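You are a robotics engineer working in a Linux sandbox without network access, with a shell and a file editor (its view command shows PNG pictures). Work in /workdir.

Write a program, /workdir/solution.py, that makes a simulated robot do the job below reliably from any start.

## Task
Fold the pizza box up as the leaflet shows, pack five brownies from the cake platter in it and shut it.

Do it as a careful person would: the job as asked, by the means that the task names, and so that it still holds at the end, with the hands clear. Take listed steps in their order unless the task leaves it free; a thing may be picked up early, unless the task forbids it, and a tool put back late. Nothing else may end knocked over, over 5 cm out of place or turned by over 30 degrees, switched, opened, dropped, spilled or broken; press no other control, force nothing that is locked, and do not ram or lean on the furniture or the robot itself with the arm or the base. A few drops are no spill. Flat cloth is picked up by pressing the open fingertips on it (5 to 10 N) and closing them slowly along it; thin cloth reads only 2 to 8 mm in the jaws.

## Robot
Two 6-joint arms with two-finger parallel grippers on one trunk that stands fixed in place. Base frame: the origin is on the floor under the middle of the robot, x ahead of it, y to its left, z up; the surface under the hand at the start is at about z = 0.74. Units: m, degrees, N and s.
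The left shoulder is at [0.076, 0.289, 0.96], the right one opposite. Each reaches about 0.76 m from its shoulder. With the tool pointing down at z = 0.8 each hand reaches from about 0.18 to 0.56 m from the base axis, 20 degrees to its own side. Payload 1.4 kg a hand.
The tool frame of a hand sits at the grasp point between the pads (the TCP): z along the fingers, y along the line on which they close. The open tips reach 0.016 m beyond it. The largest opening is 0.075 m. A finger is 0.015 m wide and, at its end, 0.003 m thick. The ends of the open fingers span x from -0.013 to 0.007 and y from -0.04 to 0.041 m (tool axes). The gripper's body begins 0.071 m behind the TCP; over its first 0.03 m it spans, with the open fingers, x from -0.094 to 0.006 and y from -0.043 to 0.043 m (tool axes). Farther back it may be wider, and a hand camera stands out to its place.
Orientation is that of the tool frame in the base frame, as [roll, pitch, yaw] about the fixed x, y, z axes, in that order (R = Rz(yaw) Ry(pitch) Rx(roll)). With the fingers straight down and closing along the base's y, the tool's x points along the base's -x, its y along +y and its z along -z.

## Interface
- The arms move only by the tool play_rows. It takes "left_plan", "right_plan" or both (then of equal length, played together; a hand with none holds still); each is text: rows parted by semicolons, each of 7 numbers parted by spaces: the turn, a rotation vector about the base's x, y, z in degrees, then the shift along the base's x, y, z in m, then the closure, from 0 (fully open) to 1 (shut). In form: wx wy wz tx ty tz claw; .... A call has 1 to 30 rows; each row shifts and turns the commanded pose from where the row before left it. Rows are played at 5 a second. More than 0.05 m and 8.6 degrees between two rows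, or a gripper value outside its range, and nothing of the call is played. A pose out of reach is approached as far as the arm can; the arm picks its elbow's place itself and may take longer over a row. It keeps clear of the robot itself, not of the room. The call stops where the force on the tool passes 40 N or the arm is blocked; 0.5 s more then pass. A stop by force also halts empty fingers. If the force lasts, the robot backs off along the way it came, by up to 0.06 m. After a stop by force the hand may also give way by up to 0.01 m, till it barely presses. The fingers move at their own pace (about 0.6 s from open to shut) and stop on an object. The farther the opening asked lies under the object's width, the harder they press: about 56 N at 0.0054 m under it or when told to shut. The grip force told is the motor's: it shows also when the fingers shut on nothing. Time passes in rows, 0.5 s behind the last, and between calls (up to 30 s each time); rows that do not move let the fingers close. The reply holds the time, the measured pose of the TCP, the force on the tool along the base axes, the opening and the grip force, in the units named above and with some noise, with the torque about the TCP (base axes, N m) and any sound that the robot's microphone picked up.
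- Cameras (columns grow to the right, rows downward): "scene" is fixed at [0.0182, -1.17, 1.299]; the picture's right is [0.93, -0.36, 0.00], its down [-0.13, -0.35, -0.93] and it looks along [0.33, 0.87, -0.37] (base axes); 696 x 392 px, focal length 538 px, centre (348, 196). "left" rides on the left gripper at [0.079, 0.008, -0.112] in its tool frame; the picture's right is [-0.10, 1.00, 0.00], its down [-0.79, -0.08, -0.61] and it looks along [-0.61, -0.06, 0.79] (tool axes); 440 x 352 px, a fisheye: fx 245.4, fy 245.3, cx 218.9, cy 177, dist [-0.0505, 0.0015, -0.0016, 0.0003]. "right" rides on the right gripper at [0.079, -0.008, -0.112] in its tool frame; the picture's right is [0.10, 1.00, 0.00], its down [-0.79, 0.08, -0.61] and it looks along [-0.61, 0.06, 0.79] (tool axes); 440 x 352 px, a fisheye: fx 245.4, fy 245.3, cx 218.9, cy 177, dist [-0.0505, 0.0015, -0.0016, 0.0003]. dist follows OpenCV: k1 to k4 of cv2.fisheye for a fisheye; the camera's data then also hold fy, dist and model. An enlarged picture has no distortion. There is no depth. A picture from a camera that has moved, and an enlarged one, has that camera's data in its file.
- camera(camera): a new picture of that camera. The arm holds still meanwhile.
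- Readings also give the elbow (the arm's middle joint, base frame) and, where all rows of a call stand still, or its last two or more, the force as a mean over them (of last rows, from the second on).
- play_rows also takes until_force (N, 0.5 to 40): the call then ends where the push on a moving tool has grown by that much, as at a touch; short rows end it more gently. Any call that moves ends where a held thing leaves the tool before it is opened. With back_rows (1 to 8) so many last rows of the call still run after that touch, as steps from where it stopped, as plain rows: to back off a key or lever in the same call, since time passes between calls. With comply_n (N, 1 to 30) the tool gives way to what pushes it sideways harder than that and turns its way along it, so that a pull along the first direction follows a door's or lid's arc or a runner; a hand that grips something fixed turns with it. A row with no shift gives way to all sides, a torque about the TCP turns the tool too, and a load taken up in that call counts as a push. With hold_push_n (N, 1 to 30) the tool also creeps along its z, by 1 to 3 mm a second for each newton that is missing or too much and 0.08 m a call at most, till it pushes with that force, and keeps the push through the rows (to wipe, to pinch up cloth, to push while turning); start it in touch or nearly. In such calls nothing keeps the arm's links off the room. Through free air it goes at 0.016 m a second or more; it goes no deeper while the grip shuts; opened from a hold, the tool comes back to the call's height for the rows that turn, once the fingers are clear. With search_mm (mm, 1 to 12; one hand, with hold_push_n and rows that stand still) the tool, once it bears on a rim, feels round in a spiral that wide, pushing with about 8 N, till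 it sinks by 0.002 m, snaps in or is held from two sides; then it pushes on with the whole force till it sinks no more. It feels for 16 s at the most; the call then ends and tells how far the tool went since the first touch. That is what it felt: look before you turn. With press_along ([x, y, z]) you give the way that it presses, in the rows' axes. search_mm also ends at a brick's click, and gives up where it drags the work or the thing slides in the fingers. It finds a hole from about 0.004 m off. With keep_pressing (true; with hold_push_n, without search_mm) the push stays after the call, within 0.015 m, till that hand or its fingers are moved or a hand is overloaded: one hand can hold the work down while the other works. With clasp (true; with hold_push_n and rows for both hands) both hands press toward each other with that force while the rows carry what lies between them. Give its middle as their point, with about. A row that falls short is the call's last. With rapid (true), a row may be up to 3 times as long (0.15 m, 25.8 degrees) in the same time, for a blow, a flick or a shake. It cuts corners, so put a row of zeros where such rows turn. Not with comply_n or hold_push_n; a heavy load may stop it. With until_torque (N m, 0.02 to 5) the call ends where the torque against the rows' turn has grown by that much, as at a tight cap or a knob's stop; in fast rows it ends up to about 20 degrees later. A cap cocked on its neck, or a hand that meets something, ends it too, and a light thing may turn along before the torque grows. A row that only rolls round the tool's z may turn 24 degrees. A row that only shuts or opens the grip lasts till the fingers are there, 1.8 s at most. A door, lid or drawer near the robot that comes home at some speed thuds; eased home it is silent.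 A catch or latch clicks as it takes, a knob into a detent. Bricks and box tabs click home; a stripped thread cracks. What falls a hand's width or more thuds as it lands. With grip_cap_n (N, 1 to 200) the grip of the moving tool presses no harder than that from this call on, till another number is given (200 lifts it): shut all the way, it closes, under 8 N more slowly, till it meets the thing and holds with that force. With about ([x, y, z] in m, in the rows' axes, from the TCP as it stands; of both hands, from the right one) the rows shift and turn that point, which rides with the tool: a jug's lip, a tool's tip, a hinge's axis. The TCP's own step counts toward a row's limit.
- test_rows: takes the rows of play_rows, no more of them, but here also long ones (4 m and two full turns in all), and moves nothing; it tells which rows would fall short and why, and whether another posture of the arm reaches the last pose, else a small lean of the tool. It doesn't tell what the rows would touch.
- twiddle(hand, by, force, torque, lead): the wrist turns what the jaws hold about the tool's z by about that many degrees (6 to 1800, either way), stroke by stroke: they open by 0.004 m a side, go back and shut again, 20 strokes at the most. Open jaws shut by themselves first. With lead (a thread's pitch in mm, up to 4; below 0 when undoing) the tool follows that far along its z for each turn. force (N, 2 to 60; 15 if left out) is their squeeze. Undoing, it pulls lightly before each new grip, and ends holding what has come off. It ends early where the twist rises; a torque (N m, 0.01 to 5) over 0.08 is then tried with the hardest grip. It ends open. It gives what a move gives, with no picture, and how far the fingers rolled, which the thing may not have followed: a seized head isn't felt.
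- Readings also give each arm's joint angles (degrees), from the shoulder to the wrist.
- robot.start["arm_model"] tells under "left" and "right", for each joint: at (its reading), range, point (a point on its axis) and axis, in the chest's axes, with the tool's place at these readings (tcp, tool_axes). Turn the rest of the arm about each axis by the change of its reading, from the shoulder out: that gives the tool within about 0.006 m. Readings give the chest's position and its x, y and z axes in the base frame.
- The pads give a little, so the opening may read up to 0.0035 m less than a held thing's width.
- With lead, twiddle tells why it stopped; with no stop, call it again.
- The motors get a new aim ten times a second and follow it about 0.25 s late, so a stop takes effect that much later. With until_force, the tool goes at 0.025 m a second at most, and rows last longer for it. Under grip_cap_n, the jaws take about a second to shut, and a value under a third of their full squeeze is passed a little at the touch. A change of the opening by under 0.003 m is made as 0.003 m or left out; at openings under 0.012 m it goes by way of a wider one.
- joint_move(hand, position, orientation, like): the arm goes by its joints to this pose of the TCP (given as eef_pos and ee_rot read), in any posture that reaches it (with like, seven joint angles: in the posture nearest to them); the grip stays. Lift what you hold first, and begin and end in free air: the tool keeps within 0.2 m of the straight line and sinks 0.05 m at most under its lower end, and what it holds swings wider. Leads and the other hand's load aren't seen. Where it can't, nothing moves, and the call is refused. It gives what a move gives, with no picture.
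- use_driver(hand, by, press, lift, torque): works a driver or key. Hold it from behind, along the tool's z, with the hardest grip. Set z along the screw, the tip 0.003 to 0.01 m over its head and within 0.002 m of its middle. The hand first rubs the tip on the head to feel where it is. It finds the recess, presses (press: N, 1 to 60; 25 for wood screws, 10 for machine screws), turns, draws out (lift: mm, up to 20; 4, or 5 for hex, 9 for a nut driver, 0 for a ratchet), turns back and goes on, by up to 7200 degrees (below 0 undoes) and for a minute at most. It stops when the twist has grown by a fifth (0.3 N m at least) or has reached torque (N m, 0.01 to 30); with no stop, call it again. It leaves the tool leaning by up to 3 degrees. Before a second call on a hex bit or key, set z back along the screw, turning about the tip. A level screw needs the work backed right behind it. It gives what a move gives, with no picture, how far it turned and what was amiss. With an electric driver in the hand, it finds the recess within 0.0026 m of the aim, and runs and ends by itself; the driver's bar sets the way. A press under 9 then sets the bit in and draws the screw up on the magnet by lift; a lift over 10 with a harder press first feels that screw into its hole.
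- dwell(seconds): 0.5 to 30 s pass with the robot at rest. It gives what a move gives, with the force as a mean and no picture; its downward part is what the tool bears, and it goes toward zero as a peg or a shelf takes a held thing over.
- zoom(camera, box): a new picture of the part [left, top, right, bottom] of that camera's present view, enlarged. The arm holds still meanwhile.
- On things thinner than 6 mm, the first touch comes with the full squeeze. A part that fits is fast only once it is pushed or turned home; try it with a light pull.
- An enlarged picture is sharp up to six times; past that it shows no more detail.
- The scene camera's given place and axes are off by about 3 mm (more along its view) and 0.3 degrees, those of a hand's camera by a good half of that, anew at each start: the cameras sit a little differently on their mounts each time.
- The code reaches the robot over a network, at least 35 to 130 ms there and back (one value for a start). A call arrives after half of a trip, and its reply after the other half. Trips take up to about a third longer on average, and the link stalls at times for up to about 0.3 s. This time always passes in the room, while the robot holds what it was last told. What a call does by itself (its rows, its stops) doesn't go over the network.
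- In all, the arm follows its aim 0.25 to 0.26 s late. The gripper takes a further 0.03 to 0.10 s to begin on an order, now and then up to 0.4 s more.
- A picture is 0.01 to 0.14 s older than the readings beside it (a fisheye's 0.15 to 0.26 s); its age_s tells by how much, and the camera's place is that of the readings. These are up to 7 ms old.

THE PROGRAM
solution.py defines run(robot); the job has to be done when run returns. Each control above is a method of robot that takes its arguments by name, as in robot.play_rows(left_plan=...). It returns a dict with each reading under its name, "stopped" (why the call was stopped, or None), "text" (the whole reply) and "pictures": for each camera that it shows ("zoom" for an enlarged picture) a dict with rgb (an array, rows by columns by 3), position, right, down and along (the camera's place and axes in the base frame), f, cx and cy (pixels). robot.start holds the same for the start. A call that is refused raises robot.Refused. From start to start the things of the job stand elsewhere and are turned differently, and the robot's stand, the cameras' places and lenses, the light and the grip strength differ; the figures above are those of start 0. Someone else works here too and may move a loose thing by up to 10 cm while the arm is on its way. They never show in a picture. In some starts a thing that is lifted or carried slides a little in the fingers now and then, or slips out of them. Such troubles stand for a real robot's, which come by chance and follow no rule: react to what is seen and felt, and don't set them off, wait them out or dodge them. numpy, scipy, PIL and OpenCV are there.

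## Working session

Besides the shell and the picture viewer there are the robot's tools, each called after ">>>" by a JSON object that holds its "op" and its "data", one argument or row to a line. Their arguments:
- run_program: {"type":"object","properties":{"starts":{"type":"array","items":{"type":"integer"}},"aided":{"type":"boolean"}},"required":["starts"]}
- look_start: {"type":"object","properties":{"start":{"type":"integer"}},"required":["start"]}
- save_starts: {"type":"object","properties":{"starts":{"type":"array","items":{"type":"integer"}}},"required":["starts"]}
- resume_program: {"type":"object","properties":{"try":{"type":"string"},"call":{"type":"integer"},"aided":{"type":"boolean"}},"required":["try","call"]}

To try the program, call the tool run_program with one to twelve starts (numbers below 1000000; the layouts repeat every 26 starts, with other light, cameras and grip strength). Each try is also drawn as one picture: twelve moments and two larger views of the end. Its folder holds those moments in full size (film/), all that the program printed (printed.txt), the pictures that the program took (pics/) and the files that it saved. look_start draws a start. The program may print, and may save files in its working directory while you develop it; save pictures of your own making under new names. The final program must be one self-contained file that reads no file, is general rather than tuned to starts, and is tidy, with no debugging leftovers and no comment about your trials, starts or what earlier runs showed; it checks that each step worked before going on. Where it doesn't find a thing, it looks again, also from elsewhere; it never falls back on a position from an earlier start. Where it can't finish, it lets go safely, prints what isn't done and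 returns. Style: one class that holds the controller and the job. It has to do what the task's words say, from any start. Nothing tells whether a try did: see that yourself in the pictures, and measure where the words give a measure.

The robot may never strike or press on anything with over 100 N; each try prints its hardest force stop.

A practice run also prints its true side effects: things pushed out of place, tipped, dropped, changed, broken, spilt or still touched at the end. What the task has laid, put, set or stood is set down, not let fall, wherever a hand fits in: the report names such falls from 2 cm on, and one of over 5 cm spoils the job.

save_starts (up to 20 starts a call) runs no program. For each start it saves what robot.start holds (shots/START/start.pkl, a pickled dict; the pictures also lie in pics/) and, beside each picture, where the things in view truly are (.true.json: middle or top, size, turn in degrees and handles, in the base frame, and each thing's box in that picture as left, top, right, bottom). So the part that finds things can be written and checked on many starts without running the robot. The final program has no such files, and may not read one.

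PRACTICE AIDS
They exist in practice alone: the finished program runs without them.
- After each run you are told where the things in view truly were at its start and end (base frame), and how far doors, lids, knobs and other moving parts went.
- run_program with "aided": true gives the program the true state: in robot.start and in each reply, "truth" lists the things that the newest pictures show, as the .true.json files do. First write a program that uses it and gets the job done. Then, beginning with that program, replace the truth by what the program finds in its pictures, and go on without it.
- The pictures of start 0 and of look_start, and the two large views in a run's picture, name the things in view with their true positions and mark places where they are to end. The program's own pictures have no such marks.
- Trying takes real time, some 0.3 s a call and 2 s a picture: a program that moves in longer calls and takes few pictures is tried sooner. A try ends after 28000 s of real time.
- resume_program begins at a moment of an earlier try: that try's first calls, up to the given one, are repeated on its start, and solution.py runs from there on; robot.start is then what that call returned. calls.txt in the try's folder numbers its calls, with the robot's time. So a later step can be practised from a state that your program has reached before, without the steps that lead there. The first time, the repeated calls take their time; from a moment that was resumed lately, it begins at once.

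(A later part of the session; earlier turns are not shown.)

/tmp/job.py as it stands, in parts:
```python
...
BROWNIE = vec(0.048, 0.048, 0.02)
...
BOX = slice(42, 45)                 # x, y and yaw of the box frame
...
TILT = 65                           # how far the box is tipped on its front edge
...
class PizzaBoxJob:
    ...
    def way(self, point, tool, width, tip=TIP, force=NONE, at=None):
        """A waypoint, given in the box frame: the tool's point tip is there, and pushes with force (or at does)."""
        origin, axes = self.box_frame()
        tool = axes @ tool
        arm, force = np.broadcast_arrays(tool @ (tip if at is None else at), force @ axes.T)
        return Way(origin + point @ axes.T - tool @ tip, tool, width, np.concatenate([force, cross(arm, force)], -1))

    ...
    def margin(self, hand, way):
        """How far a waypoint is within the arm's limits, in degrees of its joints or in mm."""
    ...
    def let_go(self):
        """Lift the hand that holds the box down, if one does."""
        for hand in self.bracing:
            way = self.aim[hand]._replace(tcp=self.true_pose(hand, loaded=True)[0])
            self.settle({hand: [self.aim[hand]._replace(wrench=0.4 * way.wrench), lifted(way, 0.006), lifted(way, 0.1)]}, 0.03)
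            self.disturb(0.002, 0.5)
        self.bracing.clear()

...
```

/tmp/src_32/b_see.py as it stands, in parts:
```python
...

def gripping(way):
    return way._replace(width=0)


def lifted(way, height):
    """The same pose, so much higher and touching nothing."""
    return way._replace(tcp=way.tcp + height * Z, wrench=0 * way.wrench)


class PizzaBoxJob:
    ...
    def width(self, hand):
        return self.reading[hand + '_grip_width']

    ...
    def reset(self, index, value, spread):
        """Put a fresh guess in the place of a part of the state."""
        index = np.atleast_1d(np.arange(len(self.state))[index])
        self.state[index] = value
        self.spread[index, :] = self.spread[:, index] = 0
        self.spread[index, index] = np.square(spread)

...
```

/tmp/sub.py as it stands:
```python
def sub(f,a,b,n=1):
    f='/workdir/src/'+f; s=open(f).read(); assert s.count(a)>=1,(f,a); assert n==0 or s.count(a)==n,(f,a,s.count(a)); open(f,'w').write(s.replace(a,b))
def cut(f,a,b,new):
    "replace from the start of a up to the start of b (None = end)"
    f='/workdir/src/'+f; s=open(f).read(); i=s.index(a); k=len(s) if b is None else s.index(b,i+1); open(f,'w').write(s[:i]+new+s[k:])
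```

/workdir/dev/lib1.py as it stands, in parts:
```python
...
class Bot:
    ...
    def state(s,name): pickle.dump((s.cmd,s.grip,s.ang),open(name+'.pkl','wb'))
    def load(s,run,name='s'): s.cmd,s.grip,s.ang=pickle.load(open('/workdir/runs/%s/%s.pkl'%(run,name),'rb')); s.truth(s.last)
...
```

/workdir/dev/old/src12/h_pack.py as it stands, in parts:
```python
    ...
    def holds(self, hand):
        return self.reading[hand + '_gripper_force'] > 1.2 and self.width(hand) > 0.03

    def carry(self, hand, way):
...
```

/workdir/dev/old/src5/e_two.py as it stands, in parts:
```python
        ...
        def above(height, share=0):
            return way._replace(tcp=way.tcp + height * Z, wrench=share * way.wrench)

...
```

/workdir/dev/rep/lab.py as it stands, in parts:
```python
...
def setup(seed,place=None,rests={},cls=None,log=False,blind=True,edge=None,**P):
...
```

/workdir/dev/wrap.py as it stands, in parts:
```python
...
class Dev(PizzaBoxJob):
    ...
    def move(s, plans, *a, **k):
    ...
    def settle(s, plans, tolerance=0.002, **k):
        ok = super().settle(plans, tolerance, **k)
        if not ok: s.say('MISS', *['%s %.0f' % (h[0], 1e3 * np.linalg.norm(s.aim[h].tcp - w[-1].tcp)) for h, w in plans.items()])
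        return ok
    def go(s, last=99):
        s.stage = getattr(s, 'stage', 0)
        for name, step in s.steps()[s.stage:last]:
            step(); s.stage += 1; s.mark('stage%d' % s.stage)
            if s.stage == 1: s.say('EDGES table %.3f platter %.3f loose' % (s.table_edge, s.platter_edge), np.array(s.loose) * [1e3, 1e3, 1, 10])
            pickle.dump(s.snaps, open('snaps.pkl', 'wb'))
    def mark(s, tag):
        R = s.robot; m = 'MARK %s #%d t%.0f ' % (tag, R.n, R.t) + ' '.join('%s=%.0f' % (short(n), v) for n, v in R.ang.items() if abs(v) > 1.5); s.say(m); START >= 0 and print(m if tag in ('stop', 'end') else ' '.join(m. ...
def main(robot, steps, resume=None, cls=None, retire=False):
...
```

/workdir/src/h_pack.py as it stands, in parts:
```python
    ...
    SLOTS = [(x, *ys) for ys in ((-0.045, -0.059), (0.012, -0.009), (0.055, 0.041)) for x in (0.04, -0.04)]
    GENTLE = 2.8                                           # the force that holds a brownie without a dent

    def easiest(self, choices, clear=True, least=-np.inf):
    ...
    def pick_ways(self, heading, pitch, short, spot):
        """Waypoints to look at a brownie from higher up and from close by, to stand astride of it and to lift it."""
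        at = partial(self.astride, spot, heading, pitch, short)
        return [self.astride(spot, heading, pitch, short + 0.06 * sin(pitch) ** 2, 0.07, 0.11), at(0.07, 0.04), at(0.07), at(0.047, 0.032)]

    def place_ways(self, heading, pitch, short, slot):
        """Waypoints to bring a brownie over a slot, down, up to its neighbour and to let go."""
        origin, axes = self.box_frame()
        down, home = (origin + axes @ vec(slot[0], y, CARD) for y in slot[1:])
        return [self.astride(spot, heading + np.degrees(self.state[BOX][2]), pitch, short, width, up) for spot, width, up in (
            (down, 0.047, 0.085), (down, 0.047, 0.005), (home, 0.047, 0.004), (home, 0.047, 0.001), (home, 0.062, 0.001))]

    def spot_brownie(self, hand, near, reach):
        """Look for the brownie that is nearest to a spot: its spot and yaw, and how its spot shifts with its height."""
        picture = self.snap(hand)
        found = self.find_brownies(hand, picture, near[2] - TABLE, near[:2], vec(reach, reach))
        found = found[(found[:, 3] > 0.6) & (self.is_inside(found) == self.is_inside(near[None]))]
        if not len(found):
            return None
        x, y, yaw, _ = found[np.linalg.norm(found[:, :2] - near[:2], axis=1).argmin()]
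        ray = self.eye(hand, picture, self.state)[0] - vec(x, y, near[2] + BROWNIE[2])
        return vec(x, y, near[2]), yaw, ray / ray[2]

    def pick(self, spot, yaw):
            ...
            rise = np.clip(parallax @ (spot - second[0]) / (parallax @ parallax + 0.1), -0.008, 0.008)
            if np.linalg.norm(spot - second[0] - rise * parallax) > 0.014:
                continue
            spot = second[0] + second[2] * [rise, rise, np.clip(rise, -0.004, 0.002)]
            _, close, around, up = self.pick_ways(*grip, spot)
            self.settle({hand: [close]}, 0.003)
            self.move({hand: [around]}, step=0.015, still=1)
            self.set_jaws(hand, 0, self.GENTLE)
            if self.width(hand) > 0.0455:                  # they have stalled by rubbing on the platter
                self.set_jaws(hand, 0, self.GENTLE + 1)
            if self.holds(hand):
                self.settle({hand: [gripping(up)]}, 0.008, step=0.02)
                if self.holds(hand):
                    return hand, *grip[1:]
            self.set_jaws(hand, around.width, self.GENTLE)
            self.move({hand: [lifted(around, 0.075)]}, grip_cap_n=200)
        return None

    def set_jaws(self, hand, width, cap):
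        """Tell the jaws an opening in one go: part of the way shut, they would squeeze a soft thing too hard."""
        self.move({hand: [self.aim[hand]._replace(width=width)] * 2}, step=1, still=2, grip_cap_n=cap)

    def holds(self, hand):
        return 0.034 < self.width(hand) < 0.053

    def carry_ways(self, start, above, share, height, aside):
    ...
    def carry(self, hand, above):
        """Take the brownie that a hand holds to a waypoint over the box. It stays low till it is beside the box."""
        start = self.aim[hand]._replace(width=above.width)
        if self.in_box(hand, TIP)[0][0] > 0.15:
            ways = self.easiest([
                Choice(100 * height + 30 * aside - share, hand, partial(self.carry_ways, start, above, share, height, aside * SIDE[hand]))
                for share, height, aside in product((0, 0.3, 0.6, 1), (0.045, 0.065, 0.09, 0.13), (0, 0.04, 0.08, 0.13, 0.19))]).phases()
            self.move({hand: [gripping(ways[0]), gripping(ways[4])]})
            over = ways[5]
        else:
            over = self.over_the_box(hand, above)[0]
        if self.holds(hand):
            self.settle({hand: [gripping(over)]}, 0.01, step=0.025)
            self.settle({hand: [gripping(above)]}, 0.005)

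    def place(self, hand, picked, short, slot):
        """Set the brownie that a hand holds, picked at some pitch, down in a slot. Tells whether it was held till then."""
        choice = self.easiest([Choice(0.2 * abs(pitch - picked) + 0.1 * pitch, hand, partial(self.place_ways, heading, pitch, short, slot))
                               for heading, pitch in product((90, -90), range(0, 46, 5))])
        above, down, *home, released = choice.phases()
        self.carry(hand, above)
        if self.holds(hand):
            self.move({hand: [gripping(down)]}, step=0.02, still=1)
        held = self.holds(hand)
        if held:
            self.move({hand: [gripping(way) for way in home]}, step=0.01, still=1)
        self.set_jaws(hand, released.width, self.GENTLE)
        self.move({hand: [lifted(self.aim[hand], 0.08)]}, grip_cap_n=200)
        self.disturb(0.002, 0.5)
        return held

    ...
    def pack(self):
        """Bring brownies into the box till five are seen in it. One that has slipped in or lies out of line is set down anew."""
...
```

```bash
cd /workdir; cat > /tmp/gr.py <<'EOF'
import pickle,numpy as np,glob,re
tot=0;ev=[]
for d in sorted(glob.glob('/workdir/runs/09[0-9]_start*')+glob.glob('/workdir/runs/10[0-9]_start*')):
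  try: T=pickle.load(open(d+'/trace.pkl','rb'))
  except Exception: continue
  st={}
  for n,name,k,r in T:
    if name!='play_rows': continue
    for h in ('left','right'):
      if h+'_plan' not in k: continue
      rows=[x.split() for x in k[h+'_plan'].split(';')]; cl={x[6] for x in rows}
      w,g=r[h+'_grip_width']*1e3,r[h+'_gripper_force']
      if k.get('grip_cap_n',99)<5 and cl=={'1.00000'} and 30<w<50: st[h]=[(n,w,g,len(rows),r['time_s'])]; 
      elif h in st and cl=={'1.00000'}: st[h].append((n,w,g,len(rows),r['time_s']))
      elif h in st:
        s=st.pop(h); tot+=1; s=[x for x in s if x[1]>25]
        if s and (s[0][1]-min(x[1] for x in s)>1.2 or max(x[2] for x in s)>5): ev.append((d[-11:],h[0],s))
print(tot,len(ev))
for d,h,s in ev: print(d,h,s[0][0],' '.join('%.1f/%.0f'%(x[1],x[2]) for x in s))
EOF
python3 /tmp/gr.py
```

```text
368 55
093_start29 r 283 43.3/2 43.6/3 43.4/3 40.0/4 40.0/4 40.0/4 40.0/4 40.1/4
095_start53 r 334 45.2/3 45.2/2 45.2/2 45.2/2 45.2/2 45.2/3 45.2/2 45.2/2 45.2/2 40.0/5
095_start55 r 283 39.8/6 39.8/5 39.8/6 39.8/5 39.8/6 39.8/6 40.0/6
095_start57 r 284 46.5/3 46.4/2 46.4/3 42.7/3 42.7/3 42.7/3 42.7/3 42.7/3
095_start58 r 304 43.3/2 41.4/10 38.4/5 38.4/5 38.4/5 38.4/4 38.4/5 38.4/6 38.4/5
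095_start58 l 391 44.5/2 44.1/3 44.1/3 44.1/3 44.1/2 44.1/3 39.1/5 39.1/5
095_start59 l 364 42.8/2 42.8/2 42.8/2 42.8/2 42.8/2 42.8/2 42.8/2 37.2/9
095_start60 r 353 44.4/4 44.4/4 44.4/3 44.4/3 44.4/3 44.4/4 44.4/3 44.4/3 44.4/3 40.3/5
095_start62 r 289 40.6/5 40.6/5 40.6/5 40.6/5 40.6/6 40.6/5 40.6/5 40.6/5
096_start64 r 318 43.6/2 44.0/2 43.6/3 43.6/2 40.8/5 36.0/1 36.8/6 38.0/4 37.6/4
096_start65 r 394 39.9/6 39.5/6 39.5/6 39.5/6 39.5/6 39.5/6 39.5/6 39.5/5 39.9/6
096_start67 l 319 45.4/2 45.4/3 31.4/0
096_start71 r 269 44.5/2 44.5/2 44.5/2 44.5/2 44.5/2 44.5/2 44.5/2 44.5/2 44.5/2 44.5/2 40.9/3
096_start74 r 290 43.7/2 39.0/7 39.0/6 39.0/6 39.0/6 39.0/6 39.0/6 39.0/6 39.0/6 39.0/7 39.0/6
097_start61 l 350 45.8/3 27.6/0
097_start71 r 280 43.5/3 43.5/3 43.5/2 43.5/3 43.5/2 43.5/2 43.5/2 38.4/7
097_start77 r 297 43.7/2 39.2/6 39.4/6 39.4/6 39.4/7 39.4/6 39.5/5 40.0/6
097_start77 l 448 44.0/3 42.4/3 42.4/3 42.4/3 42.4/3 42.4/3
097_start78 l 340 44.8/3 31.6/0
097_start79 r 324 43.7/2 43.4/2 43.4/2 43.4/1 43.4/1 43.4/2 43.4/2 40.0/5
097_start81 l 329 41.3/4 41.3/5 41.3/4 41.3/5 41.3/4 41.3/4 41.3/5 41.3/5
097_start84 r 280 42.8/4 42.8/3 28.3/0
097_start84 r 294 44.0/3 26.9/0
097_start84 r 306 44.0/4 44.0/3 44.0/3 44.0/3 44.0/3 44.0/4 40.6/7
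097_start84 l 342 44.9/2 44.9/2 45.1/3 41.3/4 41.3/3 41.3/3 41.4/4 41.3/3
098_start61 l 329 41.6/5 41.6/5 37.5/7 37.5/7 37.5/7 37.5/8 37.5/7
098_start64 r 336 45.6/3 44.4/9 41.6/3 41.6/3 41.6/4 41.6/3 41.6/4
098_start80 l 370 44.7/2 44.7/2 41.4/4 41.4/4 41.4/4 41.4/4 41.5/4 41.4/4
098_start86 r 367 44.7/2 44.7/3 44.7/3 44.7/3 44.7/2 41.4/4 41.4/4 41.4/4
098_start86 l 386 40.5/5 40.5/5 40.5/5 40.5/5 40.5/5 40.5/5 40.5/5 40.5/5
098_start87 r 332 44.2/3 42.2/3 42.2/4 42.2/3 42.2/3 42.2/3 42.2/3
098_start90 l 372 41.5/11 40.3/5 40.3/5 40.3/5 40.3/6 40.3/6 40.3/6
098_start90 l 391 39.8/6 39.8/6 39.8/6 39.8/6 39.8/6 39.8/6 39.8/6 39.8/5
101_start64 r 343 45.2/3 45.2/2 44.8/2 44.8/2 45.2/2 36.0/0
101_start77 l 398 41.0/5 41.0/5 41.0/4 41.0/5 41.0/4 41.0/5 41.0/5 41.0/4
101_start79 r 288 43.4/2 43.4/2 43.4/2 43.4/2 43.4/2 43.4/2 39.5/5
101_start93 r 285 43.5/2 43.5/2 43.5/2 43.5/2 43.5/2 43.5/2 40.2/4 40.2/4
101_start94 l 372 39.6/6 39.6/5 39.6/5 39.6/5 39.6/5 39.6/5 39.6/5 39.6/6
101_start95 r 371 40.0/5 40.0/6 40.0/5 40.0/5 40.0/5 40.0/6 40.0/5 40.0/6 40.0/6 40.0/5
101_start95 l 437 40.3/5 40.3/5 40.3/5 40.3/4 40.3/5 40.3/5 40.3/5 40.3/5
101_start96 r 292 43.6/2 43.6/2 43.6/2 43.6/2 43.6/2 40.3/4 40.3/5
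101_start97 r 298 45.0/2 41.6/4 41.6/4 41.6/4 41.6/3 41.6/4 41.6/3 41.6/3 41.6/3
101_start98 l 387 41.6/2 41.6/2 41.6/2 41.6/3 26.0/0
101_start98 l 445 46.5/3 44.7/0 28.6/0
102_start30 r 355 40.0/5 40.0/5 40.0/5 40.0/5 40.0/5 40.0/4 40.0/5 40.2/5
102_start30 l 414 44.7/2 44.1/2 44.1/3 44.0/2 26.6/0
102_start30 l 441 43.5/3 43.5/3 43.5/3 43.5/3 40.0/5 40.2/5
102_start47 r 297 43.5/2 43.5/2 43.5/2 43.5/2 43.5/2 43.5/2 40.2/4 40.2/4
102_start50 l 389 39.6/5 39.6/5 39.6/5 39.6/6 39.6/5 39.6/5 39.6/5
102_start93 r 303 43.5/2 43.5/2 43.5/2 43.5/2 43.5/2 38.9/11 32.9/19
102_start95 r 349 40.3/5 40.3/5 40.3/5 40.3/5 40.3/5 40.3/5 40.3/5 40.3/5
102_start96 r 313 43.5/2 43.5/2 43.5/2 43.5/2 43.5/2 39.9/5 39.9/6
102_start98 r 326 42.6/2 42.6/2 40.3/4 40.3/4 40.3/4 40.3/4 40.3/4
102_start98 r 345 42.4/3 37.4/6 37.4/6 37.4/6 37.4/6 33.8/8
102_start98 r 362 40.3/3 40.3/4 40.3/3 40.0/2 40.0/2 36.1/4
```

```bash
cd /workdir; grep -l -E "raise_bac.* L=(9[0-9]|10[0-9]) " runs/*/log.txt; grep -h "^start\|side effects" runs/*/report.txt 2>/dev/null | head -3; ls runs/102_start93 runs/102_start93/film | head -30; sed -n '305,312p' runs/102_start93/calls.txt | cut -c1-400
```

```text
runs/086_start18/log.txt
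runs/086_start2/log.txt
runs/097_start61/log.txt
runs/097_start64/log.txt
runs/102_start30/log.txt
runs/102_start93:
calls.txt
film
film.png
log.txt
pics
pics.pkl
printed.txt
snaps.pkl
solution.py
trace.pkl

runs/102_start93/film:
00_0s.png
01_26s.png
02_62s.png
03_88s.png
04_137s.png
05_176s.png
06_264s.png
07_338s.png
08_471s.png
09_590s.png
10_773s.png
11_855s.png
305 655.3 s play_rows
306 656.7 s play_rows
307 660.5 s play_rows
308 663.0 s play_rows
309 665.0 s play_rows
310 666.8 s play_rows
311 668.0 s play_rows
312 670.2 s play_rows
```

```bash
cd /workdir; cat > /tmp/p6.py <<'EOF'
exec(open('/tmp/sub.py').read())
sub('b_see.py','''def gripping(way):
    return way._replace(width=0)


''','')
sub('h_pack.py','''    GENTLE = 2.8                                           # the force that holds a brownie without a dent
''','''    GENTLE = 2.8                                           # the force with which the jaws feel for a brownie
    HOLD = BROWNIE[0] - 0.0065                             # the opening that holds it firmly, without a dent
''')
sub('h_pack.py','at(0.07), at(0.047, 0.032)]','at(0.07), at(self.HOLD, 0.032)]')
sub('h_pack.py','''            (down, 0.047, 0.085), (down, 0.047, 0.005), (home, 0.047, 0.004), (home, 0.047, 0.001), (home, 0.062, 0.001))]''',
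'''            (down, self.HOLD, 0.085), (down, self.HOLD, 0.005), (home, self.HOLD, 0.004), (home, self.HOLD, 0.001), (home, 0.062, 0.001))]''')
cut('h_pack.py',"            if self.width(hand) > 0.0455:","        return None\n\n    def set_jaws",'''            if 0.034 < self.width(hand) < 0.053:
                self.set_jaws(hand, self.HOLD)
                self.settle({hand: [up]}, 0.008, step=0.02)
                if self.holds(hand):
                    return hand, *grip[1:]
            self.set_jaws(hand, around.width)
            self.move({hand: [lifted(around, 0.075)]})
''')
sub('h_pack.py','def set_jaws(self, hand, width, cap):','def set_jaws(self, hand, width, cap=200):')
sub('h_pack.py','return 0.034 < self.width(hand) < 0.053\n',"return self.reading[hand + '_gripper_force'] > 1.2\n")
sub('h_pack.py','start = self.aim[hand]._replace(width=above.width)','start = self.aim[hand]')
sub('h_pack.py','[gripping(ways[0]), gripping(ways[4])]','[ways[0], ways[4]]')
sub('h_pack.py','[gripping(over)]','[over]')
sub('h_pack.py','[gripping(above)]','[above]')
sub('h_pack.py','[gripping(down)]','[down]')
sub('h_pack.py','[gripping(way) for way in home]','home')
sub('h_pack.py','''        self.set_jaws(hand, released.width, self.GENTLE)
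        self.move({hand: [lifted(self.aim[hand], 0.08)]}, grip_cap_n=200)''','''        self.set_jaws(hand, released.width)
        self.move({hand: [lifted(self.aim[hand], 0.08)]})''')
EOF
python3 /tmp/p6.py; grep -n "gripping" src/*.py dev/wrap.py; cat > /tmp/x5.py <<'EOF'
def pack_exp(j):
    j.go(1); j.let_go()
    j.pack(); j.mark('packed')
def run(robot): main(robot, pack_exp, retire=True)
EOF
dev/mk.sh /tmp/x5.py
cat > /tmp/m1.py <<'EOF'
exec(open('/workdir/dev/rep/lab.py').read())
j=setup(1,(.35,.16,0),dict(fS=(92,91),nS=(92,91),fFE=(85,90),nFE=(85,90),fBE=(95,95),nBE=(95,95),FW=(90,90),WT=(90,90),IW=(90,90)))
for x in (.34,.355,.37):
  j.state[BOX]=x,.16,0
  for al in (.185,.14,.11,.085,.06):
    at=partial(j.lid_way,-.02,0); out=[]
    for tilt in np.linspace(32,0,6):
        j.reset(TILT,np.radians(tilt),0); out.append(j.margin('right',at(max(38-1.2*tilt,-4),0,al,72)))
    j.reset(TILT,np.radians(32),0); out.append(j.margin('right',at(-4,-2,al+.015,72,.035))); j.reset(TILT,0,0)
    out+=[j.margin('right',at(r,b,al,l,push=2)) for r,b,_,l in j.RISE]+[j.margin('right',at(24,0,al,72,.02))]
    print(x,al,np.round(out))
EOF
python3 /tmp/m1.py
```

```text
0.34 0.185 [26. 24. 23. 23. 22. 22. 20. 21. 26. 38. 46.  1.]
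0.34 0.14 [24. 22. 21. 20. 19. 19. 21. 19. 24. 33. 46. 11.]
0.34 0.11 [23. 21. 20. 19. 19. 10. 20. 18. 23. 32. 43.  9.]
0.34 0.085 [23. 21. 20. 20. 11.  8. 20.  9. 24. 31. 41.  7.]
0.34 0.06 [24. 22. 22. 13.  7.  7. 21.  7. 10. 20. 26.  1.]
0.355 0.185 [26. 24. 23. 23. 23. 23. 20. 25. 29. 41. 46. 16.]
0.355 0.14 [27. 26. 24. 23. 23. 23. 25. 23. 27. 37. 46. 23.]
0.355 0.11 [26. 25. 24. 23. 23. 23. 23. 23. 27. 35. 46. 18.]
0.355 0.085 [26. 25. 24. 24. 23. 18. 23. 19. 27. 34. 44. 11.]
0.355 0.06 [27. 26. 25. 22. 17. 12. 24. 13. 23. 31. 37.  6.]
0.37 0.185 [25. 24. 23. 23. 23. 23. 20. 25. 33. 44. 46. 18.]
0.37 0.14 [30. 29. 28. 27. 27. 26. 26. 26. 30. 40. 46. 23.]
0.37 0.11 [29. 28. 27. 27. 26. 27. 27. 27. 30. 38. 47. 22.]
0.37 0.085 [30. 28. 27. 27. 26. 21. 27. 22. 31. 38. 47. 15.]
0.37 0.06 [30. 29. 29. 25. 20. 16. 28. 17. 26. 35. 45. 10.]
```

```bash
cd /workdir; wc -l src/*.py; cat src/g_lid.py
```

```text
   383 src/a_head.py
   271 src/b_see.py
   206 src/c_move.py
   185 src/d_job.py
   255 src/e_two.py
   157 src/f_wall.py
   175 src/g_lid.py
   199 src/h_pack.py
   120 src/i_shut.py
     4 src/z_run.py
  1955 total

    # ------------------------------------------------------------ the back wall and the lid

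    # For a panel as the blank lies flat: a point of its crease, the jaws astride of it, the corner of the jaws
    # that is nearest to the crease, and how far from the crease that corner grips.
    ASTRIDE = {
        'far wing': (vec(0.092, -0.308, 0), turn(Z, 24) @ attitude(roll=90), vec(0.007, 0, 0.016), 0.025),
        'near wing': (vec(-0.092, -0.308, 0), turn(Z, -24) @ turn(Y, 180) @ attitude(roll=90), vec(0.007, 0, 0.016), 0.025),
        'flap': (vec(0, -0.3457, 0), turn(Z, -25) @ attitude(roll=90), vec(0.002, 0, 0.016), 0.014),
    }

    WALL_GRIP = 28                                         # a harder grip would squeeze the wall's tabs out of their slots

    def jaw_way(self, hinge, raised, twist, width, off=0.0, up=0.0, bent=None, pull=0):
        """The jaws are astride of a panel of the lid, which is twisted so far; off and up take them away from it."""
        crease, tool, lead, reach = self.ASTRIDE[hinge]
        rotation, shift = self.posed('lid', {'back wall': raised, 'lid': self.angle('lid') if bent is None else bent})
        swing = turn(cross(PANELS[hinge].outward, Z), twist)
        return self.way(rotation @ (crease + reach * swing @ PANELS[hinge].outward + up * Z) + shift, rotation @ swing @ tool,
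                        width, lead + off * Z, -pull * rotation[:, 1], lead)

    def wall_grip(self, height=17, width=0.0, press=0):
        """The left hand's jaws are astride of the front wall, their tips so many mm up; it may hold the box down."""
        return self.way(vec(-16, 98, height) / 1000, attitude(), width, force=-press * Z, at=TIP - 0.06 * Y * (press > 5))

    def twist_phases(self, hinge, raised, bend):
        """Waypoints to grip a panel of the raised lid, to twist it over and back to where it rests, and to let go."""
        rest, settled = self.angle('back wall'), 0.6 * bend - 6
        first, up = (28, 0.075) if hinge == 'near wing' else (0, 0.04)
        return [[self.jaw_way(hinge, rest, first, OPEN, 0.085, up), self.jaw_way(hinge, rest, first, OPEN, 0.08)],
                [self.jaw_way(hinge, rest, first, 0.065)], [self.jaw_way(hinge, rest, first, 0)],
                [self.jaw_way(hinge, rest + (raised - rest) * min(2 * share, 1), first + share * (bend - first), 0)
                 for share in np.linspace(0, 1, 11)],
                [self.jaw_way(hinge, raised + share * (rest - raised), bend + share * (settled - bend), 0) for share in (0.25, 0.5, 0.75, 1)],
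                [self.jaw_way(hinge, rest, settled, 0.025, off) for off in (0, 0.04, 0.08)]]

    def take_box(self, height=17, opening=0.045):
        """Grip the front wall with the left hand."""
        for _ in range(3):
            self.glide('left', self.wall_grip(100, opening))
            self.look('left')
            if self.settle({'left': [self.wall_grip(65, opening)]}, 0.003):
                self.move({'left': [self.wall_grip(height, opening)]}, step=0.02)
                self.move({'left': [self.wall_grip(height)]}, still=4, grip_cap_n=self.WALL_GRIP)
                self.holding = self.holds_wall()
                if self.holding:
                    return
                self.leave_box(height, opening)
        raise GiveUp('the front wall cannot be gripped')

    def leave_box(self, height=17, opening=0.04):
        self.bracing.clear()
        self.holding = False
        self.settle({'left': [self.wall_grip(height), self.wall_grip(height, opening), self.wall_grip(75, opening)]}, 0.03, step=0.02, grip_cap_n=200)
        self.disturb(0.002, 0.5)

    def hold_still(self, press, height=17):
        """Have the left hand, which grips the front wall, bear down on the table."""
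        self.move({'left': [self.wall_grip(height), self.wall_grip(height, press=press)]}, step=0.012)
        self.bracing.add('left')

    def present(self, x, y, yaw, tilt):
        """Take the box that the left hand grips to a place, and stand it there, tipped on its front edge."""
        for _ in range(3):
            self.bracing.clear()
            self.state[TILT] = np.radians(max(tilt, 7))
            ways = [lifted(self.wall_grip(), 0.008)]
            self.state[BOX] = x, y, np.radians(yaw)
            self.settle({'left': ways + [lifted(self.wall_grip(), 0.008)]}, 0.004, step=0.025)
            self.reset(TILT, np.radians(tilt), np.radians(2 * (tilt > 0)))
            self.hold_still(3 if tilt else 14)
            self.disturb(0.006, 2)
            if self.holds_wall():
                return
            self.reset(TILT, 0, 0)
            self.leave_box()
            self.disturb(0.02, 6)
            self.take_box()
        raise GiveUp('the box slips out of the hand')

    def stand_back(self, x, y, height, tool=None):
        """Take the right hand in a straight line to a place that is clear of the lid."""
        self.settle({'right': [Way(vec(x, y, TABLE + height), self.aim['right'].tool if tool is None else tool, OPEN, np.zeros(6))]},
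                    0.03, step=0.05)

    def peer(self, way):
        self.settle({'right': self.over_the_box('right', way) if self.angle('back wall') < 10 else [way]}, 0.01, step=0.05)
        self.observe('right', self.snap('right'))

    def twist(self, hinge, raised, bend):
        """Grip a panel of the lid and bend it over."""
        for _ in range(5):
            self.peer(self.twist_phases(hinge, raised, bend)[0][0])
            near, around, grip, twist, back, away = self.twist_phases(hinge, raised, bend)
            self.settle({'right': near[1:] + around}, 0.004)
            self.move({'right': grip}, still=6, grip_cap_n=200)
            if not self.layers('right'):
                self.move({'right': around + near[1:]}, step=0.02)
                self.expect('back wall', self.angle('back wall'), 7)
                continue
            self.crease('right', twist, 0.02)
            held = self.layers('right') > 0
            self.move({'right': back + away}, step=0.02)
            self.expect(hinge, *((0.6 * bend - 6, 6) if held else (35, 20)))
            self.expect('back wall', self.angle('back wall') - 2, 4.9)
            self.expect('lid', self.angle('lid'), 3)
            if held:
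                return
        raise GiveUp('the %s cannot be gripped' % hinge)

    def lid_way(self, across, pitch, raised, bent, along, lean, off=0.0, push=0.0):
        """The shut fingers touch the lid's outer face, so far along it from its hinge."""
        rotation, shift = self.posed('lid', {'back wall': raised, 'lid': bent})
        spot, yaw = vec(across, -0.1525 - along, -CARD / 2 - 0.002 - off), np.interp(lean, (40, 70), (0, -20))
        return self.way(rotation @ spot + shift, turn(X, self.state[TILT] * 180 / np.pi) @ turn(Y, -pitch) @ attitude(yaw, roll=lean), 0,
                        force=push * (rotation[:, 2] + 0.5 * rotation[:, 1] * (bent < 60)))

    RISE = ((45, 0, 0.165, 72), (62, 3, 0.16, 70), (80, 8, 0.15, 68), (92, 17, 0.14, 64))     # as lid_way takes them

    def raise_back_wall(self, x):
        """Tip the box, put a finger under its lid, let the box down again and push the lid upright."""
        at = partial(self.lid_way, -0.02, 0)
        for _ in range(3):
            self.glide('right', Way(vec(0.36, -0.33, TABLE + 0.26), attitude(-35, roll=72), 0, np.zeros(6)), 0.03)
            self.present(x, 0.16, 0, 32)
            raised = max(self.angle('back wall') - 4, -4)
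            self.settle({'right': [at(raised, -2, along, 72, 0.035) for along in (0.275, 0.2)]}, 0.006, step=0.04)
            plans = {hand: [] for hand in HANDS}
            for tilt in np.linspace(32, 0, 6):
                self.reset(TILT, np.radians(tilt), 0)
                plans['left'].append(self.wall_grip(press=3))
                plans['right'].append(at(max(38 - 1.2 * tilt, raised), 0, 0.185, 72))
            self.move(plans, step=0.015)
            self.hold_still(14)
            self.move({'right': [at(*step, push=1) for step in self.RISE]}, step=0.02, still=2)
            self.settle({'right': [at(*step) for step in self.RISE[::-1]] + [at(24, 0, along, 72, 0.02) for along in (0.18, 0.235)]},
                        0.03, step=0.03)
            self.stand_back(0.33, -0.25, 0.32, attitude(-25, roll=50))
            self.disturb(0.006, 2)
            self.expect('lid', -1, 2)
            self.expect('back wall', 24, 10)
            self.observe('right', self.snap('right'))
            if self.angle('back wall') > 14:
                return
        raise GiveUp('the back wall does not stay up')

    def tuck_ears(self):
        """Now that the sides are stiff, push the back ears in farther: the back wall would jam under one that stands out."""
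        for ear in EARS[:2]:
            for _ in range(3):
                self.fold_ear(ear, EAR_PUSH['again'])
                if self.angle(ear) > 92:
                    break
        self.let_go()

    def fold_lid(self):
        """With the box in the left hand, crease the back wall, the wings and the flap."""
        x = np.clip(0.355, self.table_edge + 0.04, self.platter_edge - 0.14)
        self.tuck_ears()
        self.take_box()
        self.raise_back_wall(x)
        self.present(x, 0.3, -22, 14)
        self.twist('far wing', 28, 168)
        self.stand_back(x - 0.065, -0.08, 0.31)
        self.present(x, 0.25, -10, 13)
        self.twist('near wing', 30, 168)
        self.stand_back(0.33, -0.24, 0.32, attitude(-25, roll=60))
        self.present(x, 0.14, 8, 6)
        self.twist('flap', 20, 135)
        self.stand_back(0.36, -0.33, 0.26, attitude(-25, roll=70))
        self.present(max(0.302, self.platter_edge - 0.274), 0.12, 0, 0)
        self.leave_box()
        self.expect('back wall', 24, 7)
        self.expect('lid', -3, 7)
        self.press_wall()
```

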